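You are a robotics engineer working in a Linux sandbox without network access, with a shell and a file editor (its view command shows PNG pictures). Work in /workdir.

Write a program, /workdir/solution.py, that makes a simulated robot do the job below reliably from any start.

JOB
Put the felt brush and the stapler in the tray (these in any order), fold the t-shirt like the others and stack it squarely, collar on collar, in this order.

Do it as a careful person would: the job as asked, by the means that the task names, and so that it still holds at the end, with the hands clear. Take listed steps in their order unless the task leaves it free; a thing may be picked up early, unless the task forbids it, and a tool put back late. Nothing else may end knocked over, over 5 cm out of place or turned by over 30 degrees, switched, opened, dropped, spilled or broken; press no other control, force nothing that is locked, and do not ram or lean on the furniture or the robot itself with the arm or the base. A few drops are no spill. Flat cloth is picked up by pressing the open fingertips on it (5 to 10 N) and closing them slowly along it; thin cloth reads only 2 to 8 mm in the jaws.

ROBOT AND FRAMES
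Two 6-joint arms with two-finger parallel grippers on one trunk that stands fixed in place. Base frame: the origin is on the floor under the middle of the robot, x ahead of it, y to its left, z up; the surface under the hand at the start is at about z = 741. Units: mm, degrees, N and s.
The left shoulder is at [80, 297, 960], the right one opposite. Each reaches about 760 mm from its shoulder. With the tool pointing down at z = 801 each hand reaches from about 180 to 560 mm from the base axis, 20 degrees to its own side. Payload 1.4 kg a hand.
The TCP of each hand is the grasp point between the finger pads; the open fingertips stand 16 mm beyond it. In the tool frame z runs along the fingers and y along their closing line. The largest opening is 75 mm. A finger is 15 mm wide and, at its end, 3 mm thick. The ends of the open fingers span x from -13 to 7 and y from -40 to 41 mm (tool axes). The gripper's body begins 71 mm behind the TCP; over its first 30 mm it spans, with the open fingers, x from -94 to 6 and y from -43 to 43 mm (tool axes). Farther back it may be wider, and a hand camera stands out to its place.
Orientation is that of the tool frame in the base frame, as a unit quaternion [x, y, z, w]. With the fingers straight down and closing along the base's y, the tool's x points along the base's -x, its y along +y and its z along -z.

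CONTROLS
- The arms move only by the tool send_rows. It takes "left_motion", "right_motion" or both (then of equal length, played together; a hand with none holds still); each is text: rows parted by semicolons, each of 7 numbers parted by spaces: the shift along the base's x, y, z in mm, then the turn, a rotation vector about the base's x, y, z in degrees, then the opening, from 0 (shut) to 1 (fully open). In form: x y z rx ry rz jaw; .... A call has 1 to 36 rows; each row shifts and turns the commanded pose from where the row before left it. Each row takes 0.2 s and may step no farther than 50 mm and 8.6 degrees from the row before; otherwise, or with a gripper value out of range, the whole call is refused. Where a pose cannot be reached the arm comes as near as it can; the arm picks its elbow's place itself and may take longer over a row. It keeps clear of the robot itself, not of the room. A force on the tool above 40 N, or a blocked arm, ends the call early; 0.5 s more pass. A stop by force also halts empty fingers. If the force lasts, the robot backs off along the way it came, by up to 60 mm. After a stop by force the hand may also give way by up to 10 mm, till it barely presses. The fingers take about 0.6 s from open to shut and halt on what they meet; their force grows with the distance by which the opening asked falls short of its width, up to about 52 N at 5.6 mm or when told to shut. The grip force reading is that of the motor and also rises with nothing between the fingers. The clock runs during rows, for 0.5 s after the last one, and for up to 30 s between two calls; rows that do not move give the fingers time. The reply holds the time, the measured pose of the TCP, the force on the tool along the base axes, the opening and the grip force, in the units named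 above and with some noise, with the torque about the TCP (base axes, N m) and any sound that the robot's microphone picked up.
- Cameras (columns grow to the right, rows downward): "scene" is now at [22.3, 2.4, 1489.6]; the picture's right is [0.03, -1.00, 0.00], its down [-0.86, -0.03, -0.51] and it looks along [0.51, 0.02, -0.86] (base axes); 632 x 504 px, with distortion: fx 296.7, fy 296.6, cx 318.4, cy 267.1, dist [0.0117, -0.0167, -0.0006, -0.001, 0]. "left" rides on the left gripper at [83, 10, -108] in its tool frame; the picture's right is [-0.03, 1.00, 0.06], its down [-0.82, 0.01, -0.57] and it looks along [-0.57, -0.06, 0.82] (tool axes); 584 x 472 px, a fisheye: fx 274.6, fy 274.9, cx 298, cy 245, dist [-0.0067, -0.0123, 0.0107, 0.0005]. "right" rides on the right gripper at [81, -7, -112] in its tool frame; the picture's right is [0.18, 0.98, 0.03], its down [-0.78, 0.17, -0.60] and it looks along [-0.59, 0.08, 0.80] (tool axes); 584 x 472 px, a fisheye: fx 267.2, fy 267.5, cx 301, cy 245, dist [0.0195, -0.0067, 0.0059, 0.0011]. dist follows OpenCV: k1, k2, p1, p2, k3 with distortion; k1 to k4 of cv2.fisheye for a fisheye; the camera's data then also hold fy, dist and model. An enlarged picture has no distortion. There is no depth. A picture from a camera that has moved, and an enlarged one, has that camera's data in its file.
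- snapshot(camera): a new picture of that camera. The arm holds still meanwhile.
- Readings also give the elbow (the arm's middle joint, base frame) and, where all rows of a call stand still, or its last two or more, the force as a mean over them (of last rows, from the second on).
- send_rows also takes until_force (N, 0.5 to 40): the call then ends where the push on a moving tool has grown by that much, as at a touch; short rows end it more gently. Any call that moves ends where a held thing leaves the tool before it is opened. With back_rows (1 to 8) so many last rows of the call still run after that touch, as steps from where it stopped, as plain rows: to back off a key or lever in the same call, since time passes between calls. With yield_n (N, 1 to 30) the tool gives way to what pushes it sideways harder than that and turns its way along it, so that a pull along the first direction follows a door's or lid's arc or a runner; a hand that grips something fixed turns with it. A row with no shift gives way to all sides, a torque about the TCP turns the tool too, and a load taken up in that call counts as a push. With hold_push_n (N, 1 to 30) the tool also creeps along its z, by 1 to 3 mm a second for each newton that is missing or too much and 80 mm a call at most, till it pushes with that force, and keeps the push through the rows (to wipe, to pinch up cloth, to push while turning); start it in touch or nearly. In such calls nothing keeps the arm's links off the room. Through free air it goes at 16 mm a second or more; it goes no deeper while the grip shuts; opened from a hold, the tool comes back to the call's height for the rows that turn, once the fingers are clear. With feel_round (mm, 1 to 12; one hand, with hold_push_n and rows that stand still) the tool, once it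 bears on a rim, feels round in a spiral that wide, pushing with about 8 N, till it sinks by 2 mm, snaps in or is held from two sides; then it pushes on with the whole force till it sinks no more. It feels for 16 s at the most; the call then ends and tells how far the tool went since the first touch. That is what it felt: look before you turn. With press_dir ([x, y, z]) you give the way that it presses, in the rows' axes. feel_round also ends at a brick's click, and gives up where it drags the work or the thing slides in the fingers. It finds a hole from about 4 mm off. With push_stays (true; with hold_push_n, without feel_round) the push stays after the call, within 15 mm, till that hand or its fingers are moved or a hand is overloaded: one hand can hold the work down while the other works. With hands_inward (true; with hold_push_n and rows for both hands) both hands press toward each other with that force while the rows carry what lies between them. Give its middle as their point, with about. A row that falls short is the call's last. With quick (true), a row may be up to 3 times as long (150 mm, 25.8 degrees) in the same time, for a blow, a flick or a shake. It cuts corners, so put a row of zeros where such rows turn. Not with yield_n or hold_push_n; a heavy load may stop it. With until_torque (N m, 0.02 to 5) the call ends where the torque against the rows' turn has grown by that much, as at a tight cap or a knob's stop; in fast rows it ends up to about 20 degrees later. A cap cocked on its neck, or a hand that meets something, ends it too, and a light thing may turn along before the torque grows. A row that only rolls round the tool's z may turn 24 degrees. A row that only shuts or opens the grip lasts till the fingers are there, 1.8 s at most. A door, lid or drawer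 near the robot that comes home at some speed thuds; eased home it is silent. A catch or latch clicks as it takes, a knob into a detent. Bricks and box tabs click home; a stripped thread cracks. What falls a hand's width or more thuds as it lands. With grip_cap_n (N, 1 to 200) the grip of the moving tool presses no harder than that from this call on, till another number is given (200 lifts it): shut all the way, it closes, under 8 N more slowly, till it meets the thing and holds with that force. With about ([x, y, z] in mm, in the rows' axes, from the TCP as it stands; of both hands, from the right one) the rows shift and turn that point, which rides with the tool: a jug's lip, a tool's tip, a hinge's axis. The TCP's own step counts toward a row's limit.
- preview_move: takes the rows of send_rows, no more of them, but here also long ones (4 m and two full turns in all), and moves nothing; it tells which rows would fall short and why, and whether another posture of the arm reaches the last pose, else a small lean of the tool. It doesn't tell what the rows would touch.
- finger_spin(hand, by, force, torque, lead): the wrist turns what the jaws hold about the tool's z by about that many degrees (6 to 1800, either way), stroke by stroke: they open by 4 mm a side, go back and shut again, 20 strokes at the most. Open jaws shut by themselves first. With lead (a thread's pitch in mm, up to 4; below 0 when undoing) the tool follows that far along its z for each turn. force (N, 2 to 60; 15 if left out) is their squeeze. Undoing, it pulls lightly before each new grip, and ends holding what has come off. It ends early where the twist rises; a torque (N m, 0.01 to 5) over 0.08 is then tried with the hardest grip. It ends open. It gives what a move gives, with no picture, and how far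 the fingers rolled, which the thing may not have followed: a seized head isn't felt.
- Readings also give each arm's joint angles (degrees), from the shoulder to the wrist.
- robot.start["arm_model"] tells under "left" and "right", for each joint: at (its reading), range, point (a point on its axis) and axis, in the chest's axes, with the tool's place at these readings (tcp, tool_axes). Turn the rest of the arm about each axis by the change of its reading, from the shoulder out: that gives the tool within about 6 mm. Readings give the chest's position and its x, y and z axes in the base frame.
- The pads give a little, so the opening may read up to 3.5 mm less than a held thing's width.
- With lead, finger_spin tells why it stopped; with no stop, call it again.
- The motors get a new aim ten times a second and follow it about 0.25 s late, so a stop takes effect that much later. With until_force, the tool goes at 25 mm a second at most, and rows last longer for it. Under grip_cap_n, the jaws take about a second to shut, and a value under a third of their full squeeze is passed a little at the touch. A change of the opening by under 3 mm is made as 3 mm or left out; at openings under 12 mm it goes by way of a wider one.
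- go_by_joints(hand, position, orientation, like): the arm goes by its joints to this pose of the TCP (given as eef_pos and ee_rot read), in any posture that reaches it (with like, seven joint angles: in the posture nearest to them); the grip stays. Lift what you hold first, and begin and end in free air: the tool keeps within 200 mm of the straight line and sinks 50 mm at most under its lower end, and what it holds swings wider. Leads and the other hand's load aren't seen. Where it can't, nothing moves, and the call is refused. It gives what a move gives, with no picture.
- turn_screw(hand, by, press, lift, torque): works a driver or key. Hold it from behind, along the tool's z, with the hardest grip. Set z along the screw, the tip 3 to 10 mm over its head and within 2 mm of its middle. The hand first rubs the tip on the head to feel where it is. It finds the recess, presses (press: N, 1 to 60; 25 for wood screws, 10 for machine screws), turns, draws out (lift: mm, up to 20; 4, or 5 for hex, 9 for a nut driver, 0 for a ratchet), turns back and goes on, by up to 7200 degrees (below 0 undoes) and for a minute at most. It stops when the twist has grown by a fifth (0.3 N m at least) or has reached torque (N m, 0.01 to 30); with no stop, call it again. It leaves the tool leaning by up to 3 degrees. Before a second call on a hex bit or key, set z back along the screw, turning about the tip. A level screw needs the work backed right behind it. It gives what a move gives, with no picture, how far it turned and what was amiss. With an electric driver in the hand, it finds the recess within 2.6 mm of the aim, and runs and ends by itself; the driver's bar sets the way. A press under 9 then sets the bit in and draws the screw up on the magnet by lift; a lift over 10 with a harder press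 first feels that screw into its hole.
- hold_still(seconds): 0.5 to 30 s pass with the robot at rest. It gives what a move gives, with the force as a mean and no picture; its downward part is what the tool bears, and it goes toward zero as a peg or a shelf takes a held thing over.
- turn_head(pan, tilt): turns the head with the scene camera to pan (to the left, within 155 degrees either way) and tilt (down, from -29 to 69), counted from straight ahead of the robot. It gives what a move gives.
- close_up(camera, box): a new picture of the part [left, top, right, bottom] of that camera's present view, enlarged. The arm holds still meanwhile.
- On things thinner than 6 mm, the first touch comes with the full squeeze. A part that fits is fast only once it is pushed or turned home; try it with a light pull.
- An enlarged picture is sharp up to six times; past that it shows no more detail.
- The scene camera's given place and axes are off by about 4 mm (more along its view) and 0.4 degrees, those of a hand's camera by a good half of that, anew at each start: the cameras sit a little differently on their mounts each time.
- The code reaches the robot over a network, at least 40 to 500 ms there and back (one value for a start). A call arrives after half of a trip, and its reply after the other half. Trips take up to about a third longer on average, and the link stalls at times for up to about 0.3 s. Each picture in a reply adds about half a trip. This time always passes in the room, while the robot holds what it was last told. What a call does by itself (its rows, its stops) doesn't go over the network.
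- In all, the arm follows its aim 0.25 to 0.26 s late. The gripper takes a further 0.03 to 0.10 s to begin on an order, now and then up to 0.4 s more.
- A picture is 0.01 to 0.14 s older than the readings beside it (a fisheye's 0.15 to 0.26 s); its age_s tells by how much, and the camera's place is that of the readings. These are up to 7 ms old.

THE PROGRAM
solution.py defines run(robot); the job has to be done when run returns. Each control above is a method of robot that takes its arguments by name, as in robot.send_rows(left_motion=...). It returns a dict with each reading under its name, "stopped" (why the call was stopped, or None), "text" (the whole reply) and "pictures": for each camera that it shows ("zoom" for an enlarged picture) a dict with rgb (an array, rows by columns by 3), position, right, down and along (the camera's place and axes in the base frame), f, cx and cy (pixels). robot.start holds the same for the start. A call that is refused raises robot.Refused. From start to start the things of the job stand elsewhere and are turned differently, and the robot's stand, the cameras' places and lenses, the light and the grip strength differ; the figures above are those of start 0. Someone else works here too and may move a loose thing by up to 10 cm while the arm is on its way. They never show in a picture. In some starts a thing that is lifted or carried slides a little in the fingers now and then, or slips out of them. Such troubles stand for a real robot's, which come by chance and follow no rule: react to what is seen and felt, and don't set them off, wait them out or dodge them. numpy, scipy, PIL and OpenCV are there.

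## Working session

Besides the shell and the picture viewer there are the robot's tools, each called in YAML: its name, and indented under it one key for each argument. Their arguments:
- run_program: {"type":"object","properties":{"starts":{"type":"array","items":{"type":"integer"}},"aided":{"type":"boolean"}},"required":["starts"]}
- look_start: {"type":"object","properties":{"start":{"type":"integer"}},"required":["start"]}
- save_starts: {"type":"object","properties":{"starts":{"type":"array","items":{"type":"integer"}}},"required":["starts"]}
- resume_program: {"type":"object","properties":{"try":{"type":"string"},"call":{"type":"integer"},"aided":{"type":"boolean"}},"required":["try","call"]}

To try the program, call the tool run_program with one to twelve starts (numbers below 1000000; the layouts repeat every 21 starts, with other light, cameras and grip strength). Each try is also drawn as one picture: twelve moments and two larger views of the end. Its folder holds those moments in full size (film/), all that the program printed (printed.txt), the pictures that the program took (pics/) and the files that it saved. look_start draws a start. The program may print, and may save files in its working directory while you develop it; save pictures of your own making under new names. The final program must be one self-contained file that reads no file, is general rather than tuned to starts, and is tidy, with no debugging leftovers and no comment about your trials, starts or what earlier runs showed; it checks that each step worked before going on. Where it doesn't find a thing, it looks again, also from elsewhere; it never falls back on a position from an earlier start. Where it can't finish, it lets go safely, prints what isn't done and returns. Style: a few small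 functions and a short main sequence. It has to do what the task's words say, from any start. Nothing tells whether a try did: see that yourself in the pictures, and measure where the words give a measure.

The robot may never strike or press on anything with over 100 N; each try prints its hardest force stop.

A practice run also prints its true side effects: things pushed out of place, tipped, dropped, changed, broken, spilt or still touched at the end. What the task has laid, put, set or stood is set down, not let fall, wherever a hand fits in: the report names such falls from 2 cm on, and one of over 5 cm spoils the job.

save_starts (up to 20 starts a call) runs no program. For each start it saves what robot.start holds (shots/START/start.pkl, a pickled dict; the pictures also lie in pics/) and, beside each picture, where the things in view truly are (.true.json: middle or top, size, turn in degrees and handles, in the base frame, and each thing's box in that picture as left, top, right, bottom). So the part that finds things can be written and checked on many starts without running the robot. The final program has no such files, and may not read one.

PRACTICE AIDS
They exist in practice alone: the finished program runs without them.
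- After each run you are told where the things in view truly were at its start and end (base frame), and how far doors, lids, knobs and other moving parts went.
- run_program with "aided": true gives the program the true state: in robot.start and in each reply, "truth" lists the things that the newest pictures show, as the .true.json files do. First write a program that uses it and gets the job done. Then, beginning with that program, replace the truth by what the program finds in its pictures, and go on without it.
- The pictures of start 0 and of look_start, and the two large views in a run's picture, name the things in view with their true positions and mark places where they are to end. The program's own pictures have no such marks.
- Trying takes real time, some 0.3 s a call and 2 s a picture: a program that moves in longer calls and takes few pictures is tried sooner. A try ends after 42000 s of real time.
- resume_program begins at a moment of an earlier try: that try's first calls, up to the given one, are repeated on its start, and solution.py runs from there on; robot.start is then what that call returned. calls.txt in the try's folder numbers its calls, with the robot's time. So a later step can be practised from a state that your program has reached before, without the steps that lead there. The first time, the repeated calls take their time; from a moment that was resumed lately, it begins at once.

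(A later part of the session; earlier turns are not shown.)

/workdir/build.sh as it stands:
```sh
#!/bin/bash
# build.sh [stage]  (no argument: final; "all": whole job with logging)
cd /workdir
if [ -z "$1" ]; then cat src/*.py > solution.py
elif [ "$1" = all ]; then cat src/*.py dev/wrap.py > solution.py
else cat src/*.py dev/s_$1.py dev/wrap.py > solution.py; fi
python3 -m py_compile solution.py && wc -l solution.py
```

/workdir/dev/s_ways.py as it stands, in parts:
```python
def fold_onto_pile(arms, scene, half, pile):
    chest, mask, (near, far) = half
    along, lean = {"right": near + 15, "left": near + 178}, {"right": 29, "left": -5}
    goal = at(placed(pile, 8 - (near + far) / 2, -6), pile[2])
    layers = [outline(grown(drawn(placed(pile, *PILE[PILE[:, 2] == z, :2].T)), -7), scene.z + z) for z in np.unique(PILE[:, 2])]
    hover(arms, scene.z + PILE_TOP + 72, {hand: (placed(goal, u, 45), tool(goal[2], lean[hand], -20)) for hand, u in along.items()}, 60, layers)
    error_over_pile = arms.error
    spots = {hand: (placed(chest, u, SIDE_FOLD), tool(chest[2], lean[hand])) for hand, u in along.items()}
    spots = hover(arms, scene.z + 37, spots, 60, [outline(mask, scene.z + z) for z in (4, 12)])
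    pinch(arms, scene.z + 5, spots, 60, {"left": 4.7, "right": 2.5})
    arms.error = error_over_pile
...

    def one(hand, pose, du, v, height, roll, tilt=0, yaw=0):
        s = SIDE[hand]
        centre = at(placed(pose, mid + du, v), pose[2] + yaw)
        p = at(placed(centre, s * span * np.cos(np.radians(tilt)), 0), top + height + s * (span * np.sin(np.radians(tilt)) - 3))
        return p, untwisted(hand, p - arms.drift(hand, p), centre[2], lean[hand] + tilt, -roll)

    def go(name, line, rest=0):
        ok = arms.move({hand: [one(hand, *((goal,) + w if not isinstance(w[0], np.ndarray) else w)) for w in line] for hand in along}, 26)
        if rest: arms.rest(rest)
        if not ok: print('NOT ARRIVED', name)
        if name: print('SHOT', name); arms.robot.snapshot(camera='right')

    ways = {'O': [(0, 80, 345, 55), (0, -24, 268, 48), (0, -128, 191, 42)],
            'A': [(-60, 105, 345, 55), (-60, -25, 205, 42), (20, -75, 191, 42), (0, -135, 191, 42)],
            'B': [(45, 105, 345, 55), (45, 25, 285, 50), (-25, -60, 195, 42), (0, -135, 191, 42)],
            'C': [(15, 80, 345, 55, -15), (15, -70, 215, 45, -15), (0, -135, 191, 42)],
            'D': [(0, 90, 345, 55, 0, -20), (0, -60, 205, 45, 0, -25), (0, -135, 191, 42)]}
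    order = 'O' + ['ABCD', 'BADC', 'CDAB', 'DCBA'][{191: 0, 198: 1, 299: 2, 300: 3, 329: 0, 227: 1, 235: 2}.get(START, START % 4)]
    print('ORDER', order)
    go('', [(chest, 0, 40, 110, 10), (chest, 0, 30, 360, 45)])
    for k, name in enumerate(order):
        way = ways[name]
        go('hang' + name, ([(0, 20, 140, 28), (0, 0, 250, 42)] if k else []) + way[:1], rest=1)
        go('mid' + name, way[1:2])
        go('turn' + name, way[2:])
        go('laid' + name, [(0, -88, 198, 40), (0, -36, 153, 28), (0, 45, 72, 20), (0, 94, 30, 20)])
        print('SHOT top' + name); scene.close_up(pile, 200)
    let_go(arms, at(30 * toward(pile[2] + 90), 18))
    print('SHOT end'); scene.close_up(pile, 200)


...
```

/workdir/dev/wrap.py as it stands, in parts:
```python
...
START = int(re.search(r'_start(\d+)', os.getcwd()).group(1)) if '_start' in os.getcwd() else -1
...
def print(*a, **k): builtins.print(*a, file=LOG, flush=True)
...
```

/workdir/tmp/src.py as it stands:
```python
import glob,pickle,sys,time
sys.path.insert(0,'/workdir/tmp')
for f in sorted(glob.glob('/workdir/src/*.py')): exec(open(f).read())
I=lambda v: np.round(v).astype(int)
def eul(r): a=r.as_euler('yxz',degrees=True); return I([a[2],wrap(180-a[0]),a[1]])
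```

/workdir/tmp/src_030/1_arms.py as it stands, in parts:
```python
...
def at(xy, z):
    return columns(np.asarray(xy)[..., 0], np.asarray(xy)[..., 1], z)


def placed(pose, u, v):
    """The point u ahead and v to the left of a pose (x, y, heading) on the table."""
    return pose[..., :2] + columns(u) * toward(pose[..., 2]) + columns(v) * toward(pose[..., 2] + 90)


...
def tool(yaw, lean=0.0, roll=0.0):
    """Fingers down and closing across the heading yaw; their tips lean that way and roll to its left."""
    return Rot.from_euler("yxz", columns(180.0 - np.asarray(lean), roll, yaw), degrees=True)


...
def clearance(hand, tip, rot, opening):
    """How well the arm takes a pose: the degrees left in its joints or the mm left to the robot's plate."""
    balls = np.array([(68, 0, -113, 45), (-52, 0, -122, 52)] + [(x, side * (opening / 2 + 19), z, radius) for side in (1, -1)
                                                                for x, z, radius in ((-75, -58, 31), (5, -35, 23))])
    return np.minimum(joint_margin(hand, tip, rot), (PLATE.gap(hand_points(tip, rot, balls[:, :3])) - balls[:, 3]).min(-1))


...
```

View /workdir/tmp/b.png

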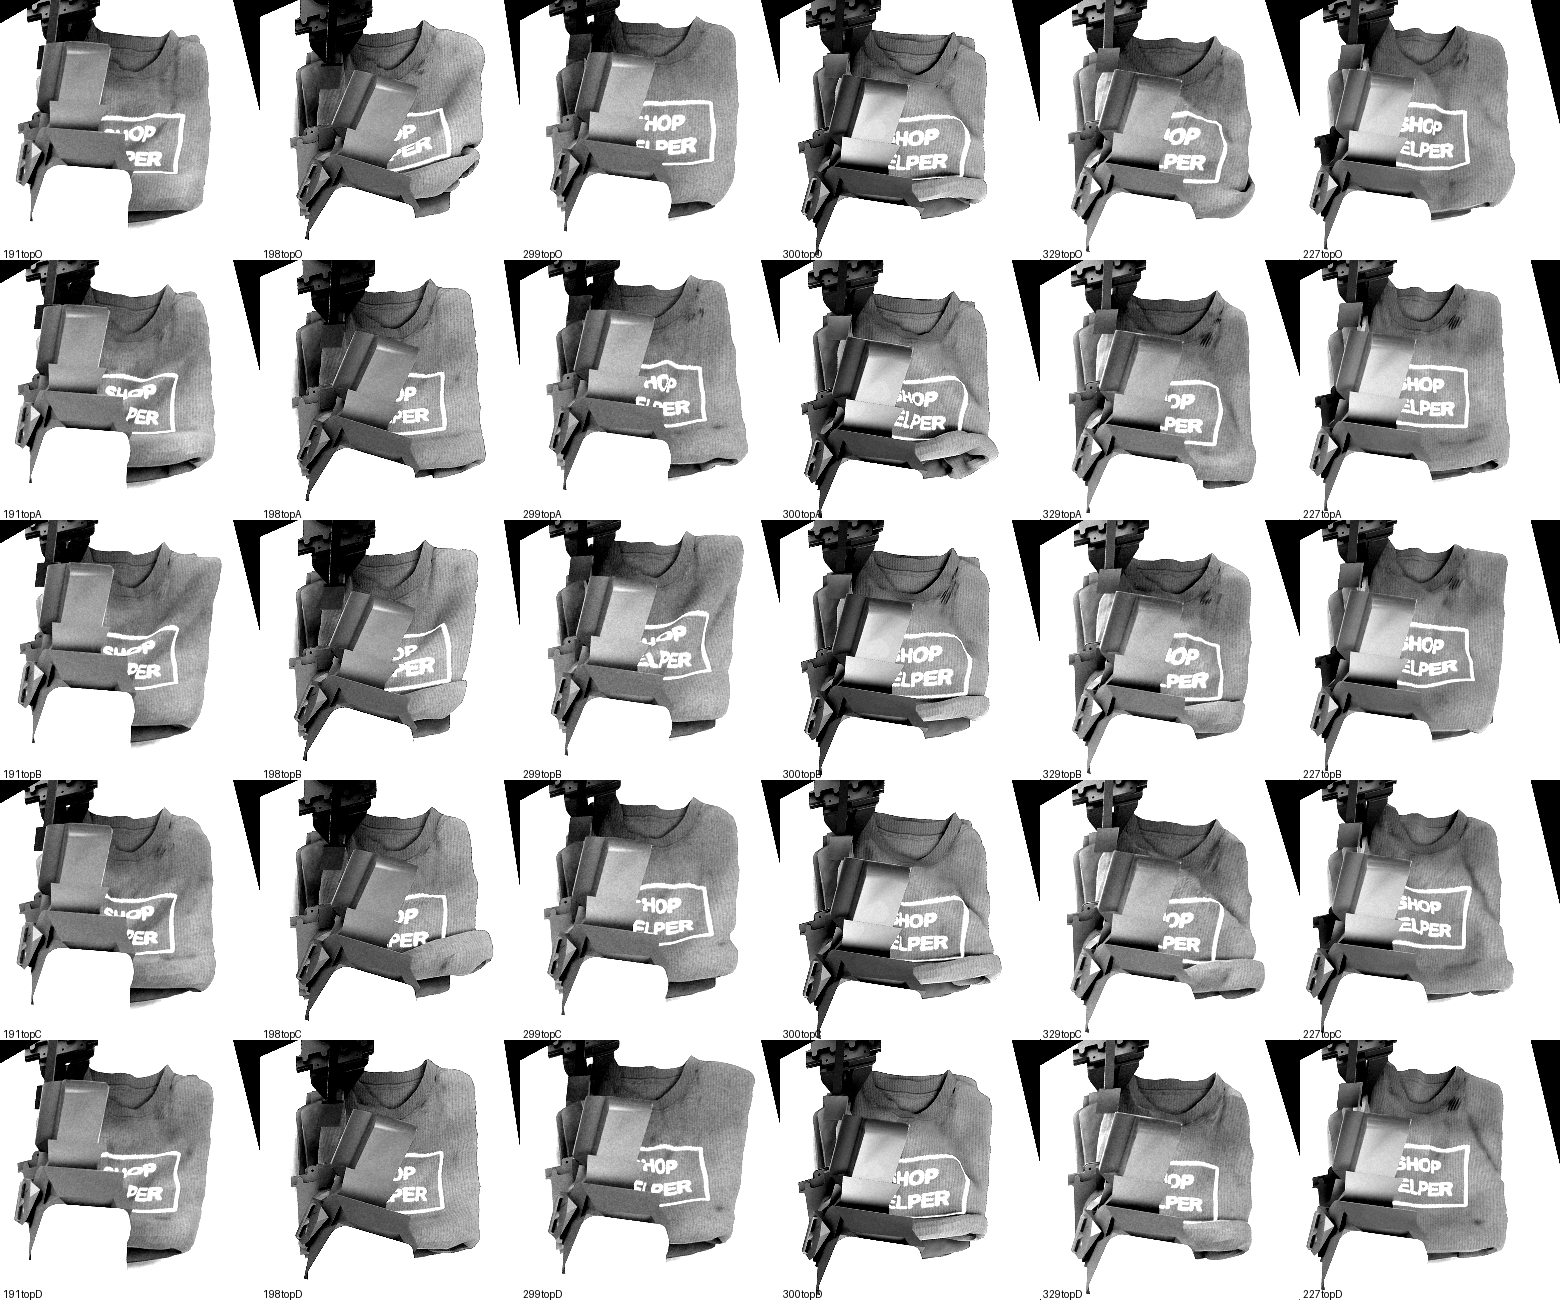

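View /workdir/tmp/a.png

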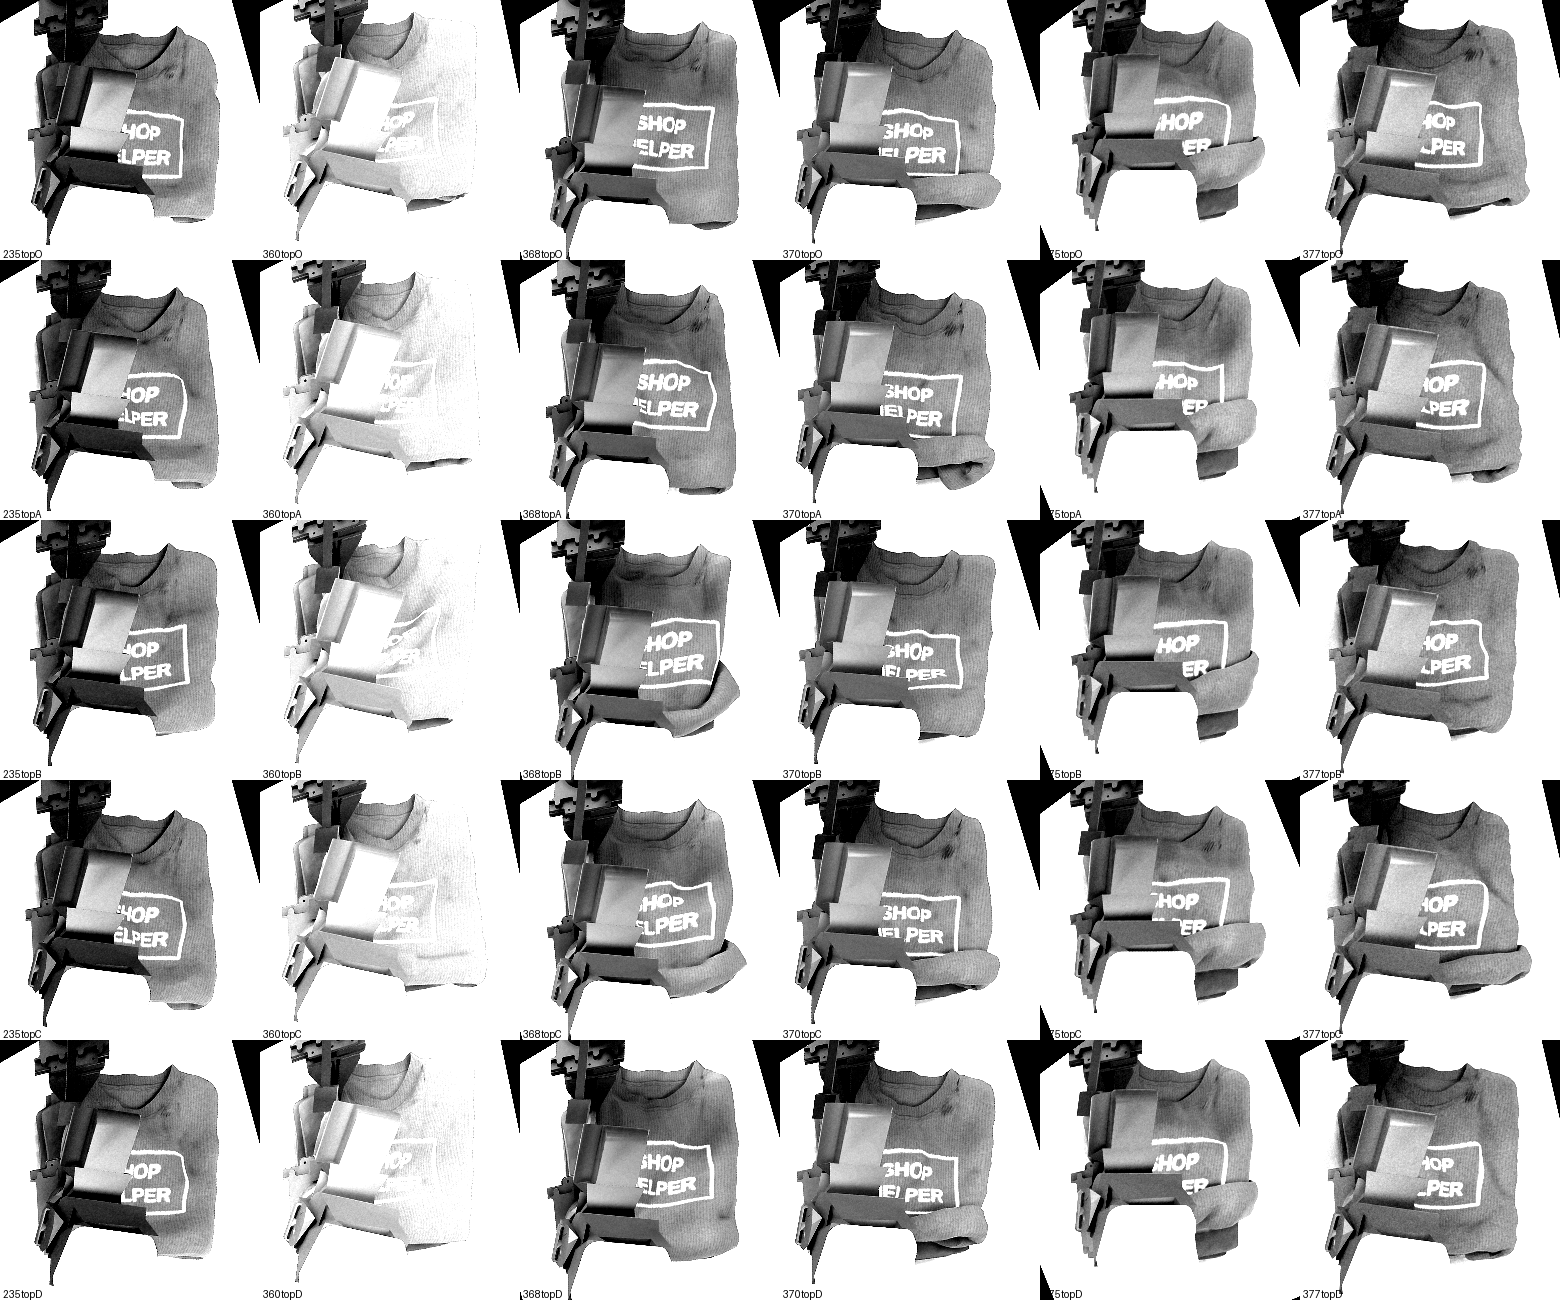

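```bash
cd /workdir; python3 tmp/shots.py 033 hangO,hangA,midA,turnA 300 375 370 198 227 299; cp tmp/a.png tmp/b.png; python3 tmp/hf.py 033
```

```text
t191 near -73 far 157 ang 60 top 35 hem [143 201] [ 155 -157] [  21 -202] [ 77 250]
t198 near -80 far 155 ang 63 top 37 hem [141 184] [ 101 -167] [  33 -213] [ 95 217]
t227 near -89 far 148 ang 57 top 29 hem [ 66 157] [ 142 -148] [  55 -171] [ 44 226]
t235 near -85 far 159 ang 58 top 23 hem [129 199] [ 146 -161] [  32 -193] [ 56 271]
t299 near -79 far 154 ang 58 top 27 hem [133 204] [ 137 -156] [  59 -258] [ 41 244]
t300 near -75 far 162 ang 63 top 33 hem [152 195] [ 155 -149] [  29 -179] [ 73 221]
t329 near -81 far 151 ang 60 top 32 hem [125 199] [ 132 -157] [  32 -170] [ 83 228]
t360 near -82 far 155 ang 63 top 25 hem [136 193] [ 137 -164] [  47 -182] [ 60 236]
t368 near -106 far 156 ang 59 top 27 hem [ 84 196] [ 111 -159] [  30 -208] [ 30 225]
t370 near -83 far 155 ang 63 top 28 hem [140 181] [ 117 -145] [  39 -186] [ 63 225]
t375 near -94 far 156 ang 56 top 23 hem [ 90 218] [ 138 -122] [  23 -182] [ 57 267]
t377 near -88 far 151 ang 60 top 22 hem [119 190] [ 120 -160] [  39 -187] [ 42 208]
```

View /workdir/tmp/b.png

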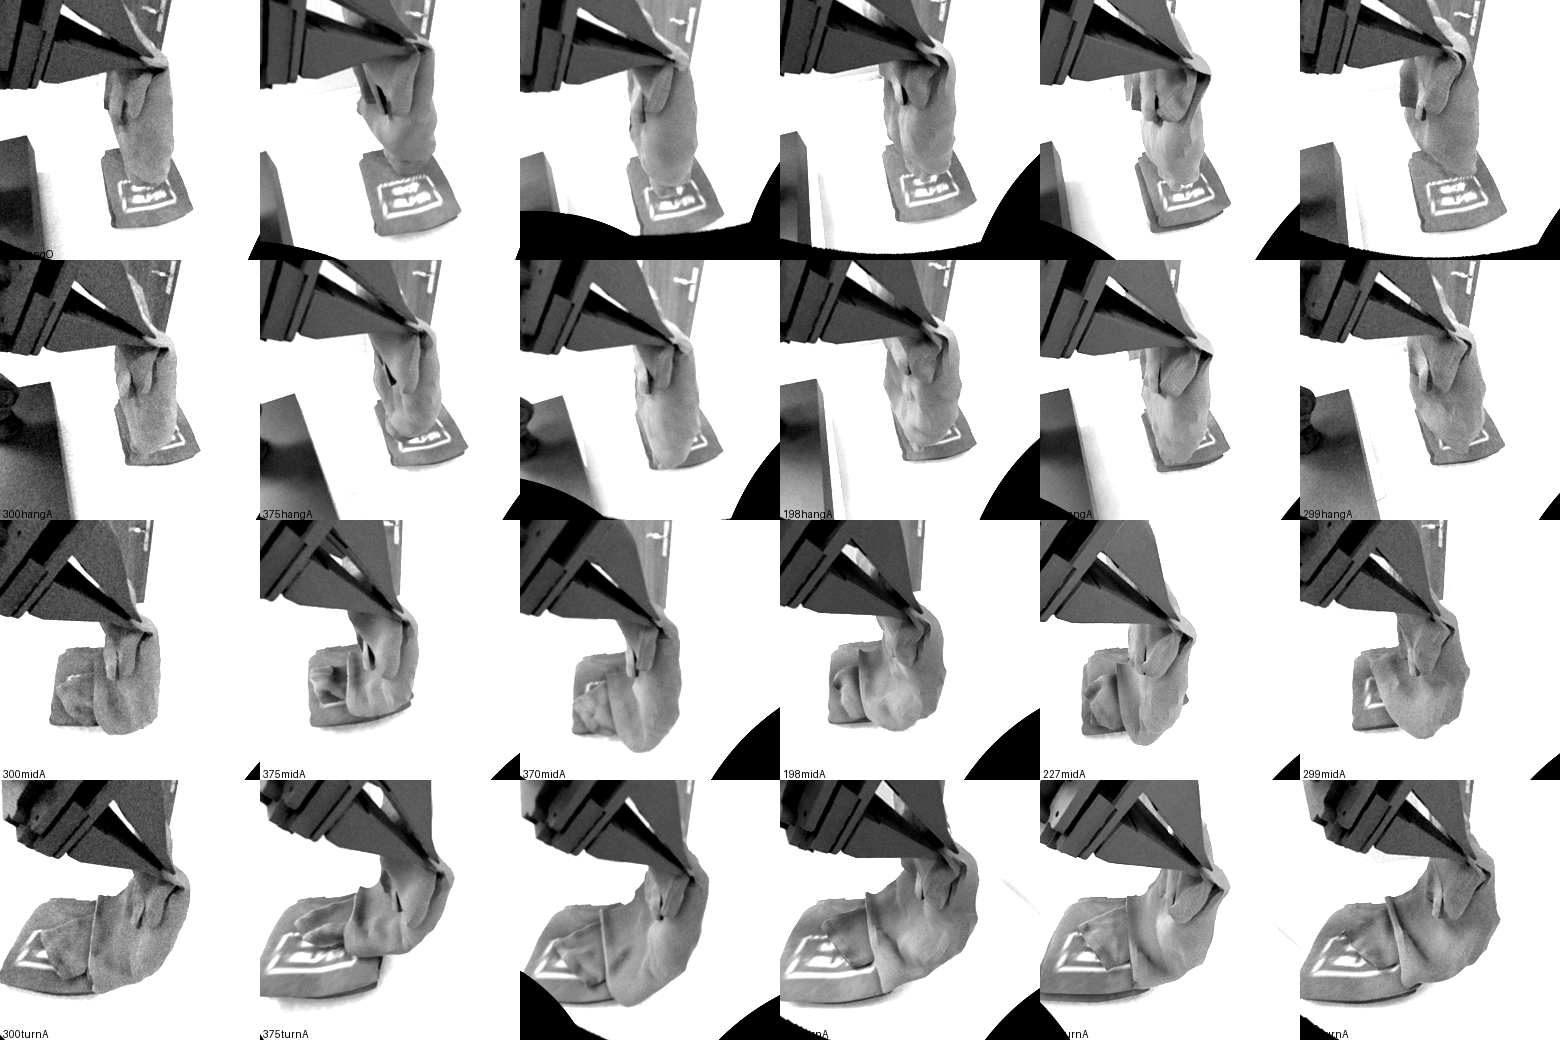

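View /workdir/tmp/a.png

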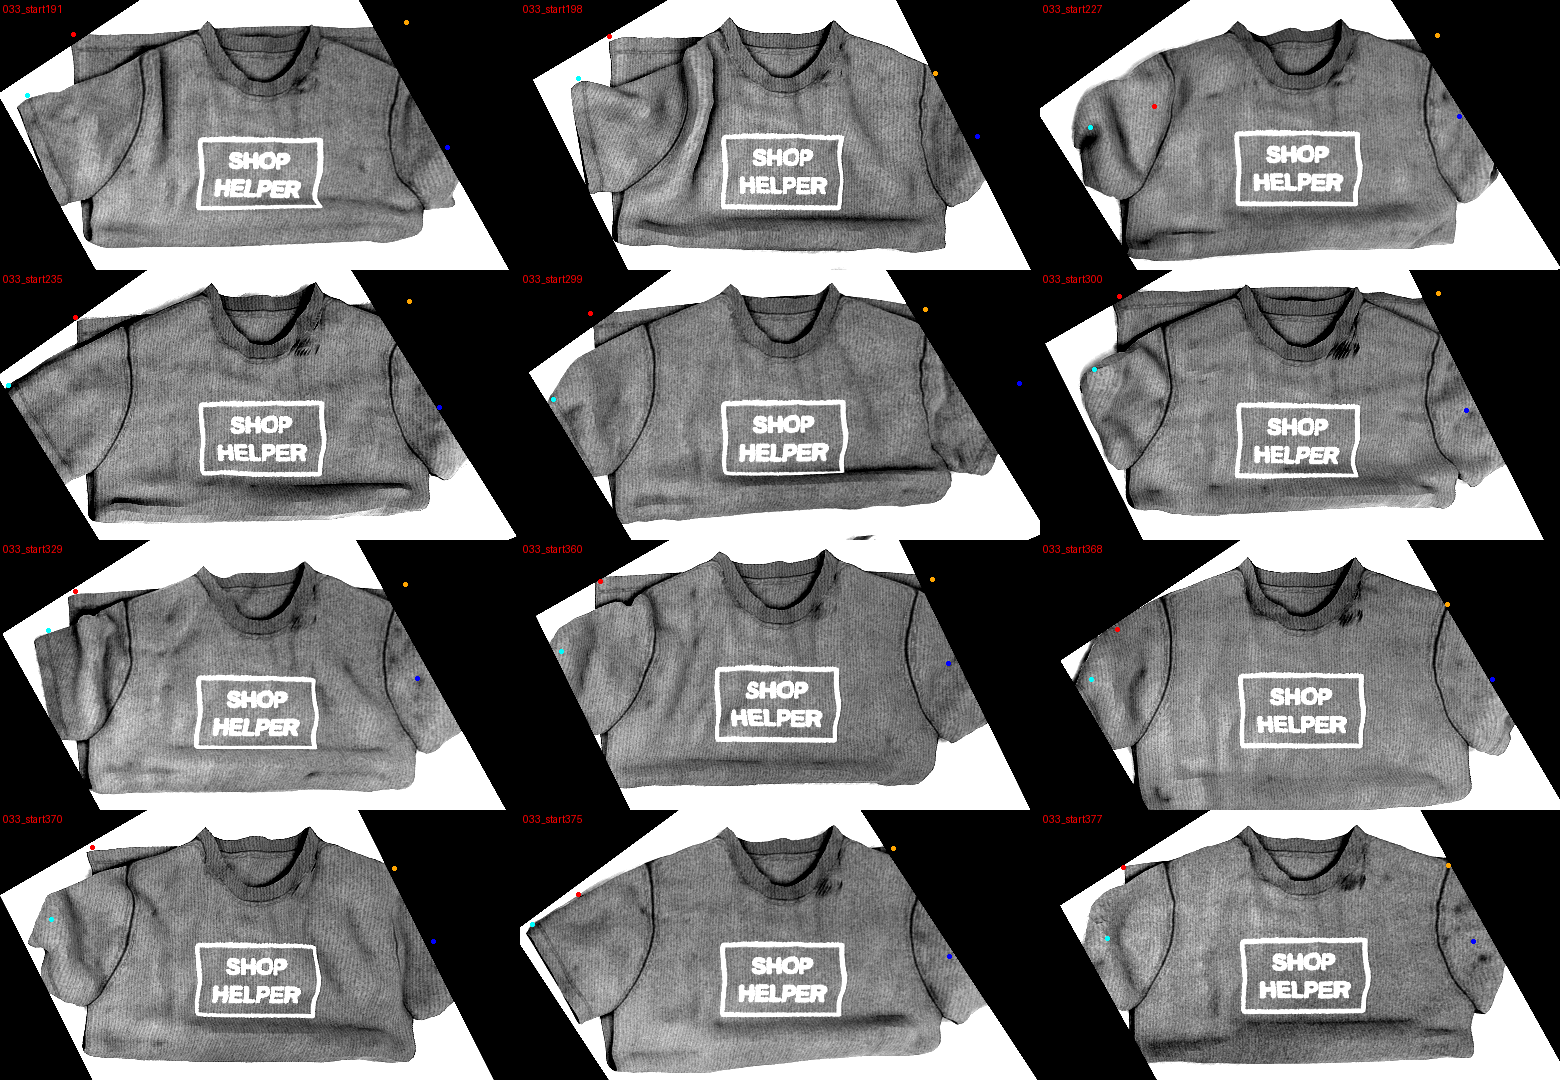

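```bash
cd /workdir && cat > tmp/t_minroll.py <<'EOF'
exec(open('/workdir/tmp/src.py').read())
rolls=np.arange(-30,80,2)
for pile in ([424,245,78.],[395,288,82.]):
  pile=np.array(pile); print(pile)
  for du,v,h in ((0,80,345),(-60,105,345),(-60,105,305),(-60,50,280),(-60,-25,205),(20,-75,191),(0,-135,191),(0,-88,198),(0,-36,153),(0,45,72),(0,94,30)):
    o='%4d %4d %3d:'%(du,v,h)
    for hand,u,lean,yaw,dz in (('right',-90,29,0,0),('right',-90,39,0,-14),('right',-90,29,-25,0),('right',-90,39,-25,-14),('left',68,-5,0,0),('left',68,5,0,14)):
        p=at(placed(pile,u+du,v-6),782+h+dz); c=clearance(hand,p,tool(pile[2]+yaw,lean,-rolls),0); ok=rolls[c>12]
        o+='   %s l%d y%d: %s'%(hand[0],lean,yaw,'%3d..%2d'%(ok.min(),ok.max()) if len(ok) else '  none ')
    print(o)
EOF
python3 tmp/t_minroll.py
```

```text
[424. 245.  78.]
   0   80 345:   r l29 y0:  60..78   r l39 y0:  38..78   r l29 y-25:   none    r l39 y-25:  78..78   l l-5 y0:  38..78   l l5 y0:  36..78
 -60  105 345:   r l29 y0:  42..78   r l39 y0:  10..78   r l29 y-25:   none    r l39 y-25: -30..76   l l-5 y0:  36..78   l l5 y0:  36..78
 -60  105 305:   r l29 y0:  24..78   r l39 y0: -20..78   r l29 y-25:   none    r l39 y-25: -30..76   l l-5 y0:  28..78   l l5 y0:  30..78
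 -60   50 280:   r l29 y0:  20..78   r l39 y0: -12..78   r l29 y-25:  64..76   r l39 y-25: -30..78   l l-5 y0:  22..78   l l5 y0:  22..78
 -60  -25 205:   r l29 y0:  10..78   r l39 y0: -12..78   r l29 y-25:  16..78   r l39 y-25: -30..78   l l-5 y0:  10..78   l l5 y0:  12..78
  20  -75 191:   r l29 y0:  42..78   r l39 y0:  24..78   r l29 y-25:   none    r l39 y-25:  50..78   l l-5 y0:  14..78   l l5 y0:  14..78
   0 -135 191:   r l29 y0:  44..78   r l39 y0:  30..78   r l29 y-25:   none    r l39 y-25:  50..78   l l-5 y0:  20..78   l l5 y0:  20..78
   0  -88 198:   r l29 y0:  38..78   r l39 y0:  20..78   r l29 y-25:  76..78   r l39 y-25:  36..78   l l-5 y0:  16..78   l l5 y0:  16..78
   0  -36 153:   r l29 y0:  22..78   r l39 y0:   0..78   r l29 y-25:  66..78   r l39 y-25: -30..78   l l-5 y0:   6..78   l l5 y0:   4..78
   0   45  72:   r l29 y0: -12..78   r l39 y0: -30..78   r l29 y-25: -30..76   r l39 y-25: -30..78   l l-5 y0: -14..68   l l5 y0: -14..56
   0   94  30:   r l29 y0: -30..44   r l39 y0: -30..44   r l29 y-25: -30..36   r l39 y-25: -30..42   l l-5 y0: -26..52   l l5 y0: -26..42
[395. 288.  82.]
   0   80 345:   r l29 y0:  66..78   r l39 y0:  46..78   r l29 y-25:   none    r l39 y-25:   none    l l-5 y0:  42..78   l l5 y0:  38..78
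 -60  105 345:   r l29 y0:  48..78   r l39 y0:  20..78   r l29 y-25:   none    r l39 y-25: -30..78   l l-5 y0:  44..78   l l5 y0:  40..78
 -60  105 305:   r l29 y0:  34..78   r l39 y0:  -2..78   r l29 y-25:   none    r l39 y-25: -30..78   l l-5 y0:  34..78   l l5 y0:  32..78
 -60   50 280:   r l29 y0:  28..78   r l39 y0:   0..78   r l29 y-25:  76..76   r l39 y-25: -30..78   l l-5 y0:  22..78   l l5 y0:  24..78
 -60  -25 205:   r l29 y0:  18..78   r l39 y0:  -4..78   r l29 y-25:  44..78   r l39 y-25: -30..78   l l-5 y0:   8..78   l l5 y0:  10..78
  20  -75 191:   r l29 y0:  50..78   r l39 y0:  32..78   r l29 y-25:   none    r l39 y-25:  68..78   l l-5 y0:  12..78   l l5 y0:  12..78
   0 -135 191:   r l29 y0:  52..78   r l39 y0:  36..78   r l29 y-25:   none    r l39 y-25:  66..78   l l-5 y0:  16..78   l l5 y0:  16..78
   0  -88 198:   r l29 y0:  46..78   r l39 y0:  28..78   r l29 y-25:   none    r l39 y-25:  56..78   l l-5 y0:  14..78   l l5 y0:  14..78
   0  -36 153:   r l29 y0:  30..78   r l39 y0:  10..78   r l29 y-25:   none    r l39 y-25:   8..78   l l-5 y0:   2..78   l l5 y0:   2..78
   0   45  72:   r l29 y0:   0..60   r l39 y0: -28..62   r l29 y-25: -30..20   r l39 y-25: -30..62   l l-5 y0: -18..62   l l5 y0: -18..52
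   0   94  30:   r l29 y0: -20..32   r l39 y0: -30..32   r l29 y-25: -30..18   r l39 y-25: -30..18   l l-5 y0: -30..50   l l5 y0: -30..40
```

```bash
cd /workdir && python3 - <<'EOF'
t=open('dev/s_ways.py').read()
t=t.replace('near + 15','near + 25')
a=t.index("    ways = {"); b=t.index("    print('ORDER'")
t=t[:a]+'''    ways = {'A': [(-60, 105, 345, 55), (-60, -25, 205, 42), (20, -75, 191, 42), (0, -135, 191, 42), (0, -88, 198, 40), (0, -36, 153, 28), (0, 45, 72, 20), (0, 94, 30, 20)],
            'E': [(-75, 105, 340, 30, 10), (-75, -25, 205, 10, 10), (0, -75, 191, 25, 10), (-10, -135, 191, 30, 10), (-10, -88, 198, 22, 10), (-8, -36, 153, 8, 9), (0, 45, 72, 5, 4), (0, 94, 30, 20)],
            'F': [(-25, 80, 340, 35, 10), (-20, -24, 268, 28, 10), (-15, -80, 225, 28, 10), (-10, -128, 191, 30, 10), (-10, -88, 198, 22, 10), (-8, -36, 153, 8, 9), (0, 45, 72, 5, 4), (0, 94, 30, 20)],
            'G': [(-60, 105, 340, 30, 0, 0, 12), (-60, -25, 205, 10, 0, 0, 12), (15, -75, 191, 25, 0, 0, 12), (0, -135, 191, 30, 0, 0, 12), (0, -88, 198, 22, 0, 0, 12), (0, -36, 153, 8, 0, 0, 10), (0, 45, 72, 5, 0, 0, 4), (0, 94, 30, 20)]}
    order = ['AEFG', 'EFGA', 'FGAE', 'GAEF'][{300: 1, 375: 2, 370: 3, 198: 2, 329: 3, 368: 1, 377: 0, 191: 0}.get(START, START % 4)]
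'''+t[b:]
t=t.replace("tilt=0, yaw=0):","tilt=0, yaw=0, twist=0):").replace("lean[hand] + tilt, -roll)","lean[hand] + tilt + twist * (s < 0), -roll)")
t=t.replace("way[2:])","way[2:4])").replace("go('laid' + name, [(0, -88, 198, 40), (0, -36, 153, 28), (0, 45, 72, 20), (0, 94, 30, 20)])","go('laid' + name, way[4:])")
t=t.replace("(chest, 0, 30, 360, 45)","(chest, 0, 30, 360, 35)")
open('dev/s_ways2.py','w').write(t)
EOF
./build.sh ways2 && python3 dev/smoke.py 027_start274 | tail -2
```

```text
1106 solution.py
< fold_onto_pile None cpu0.9
< return_pile None cpu0.0
```

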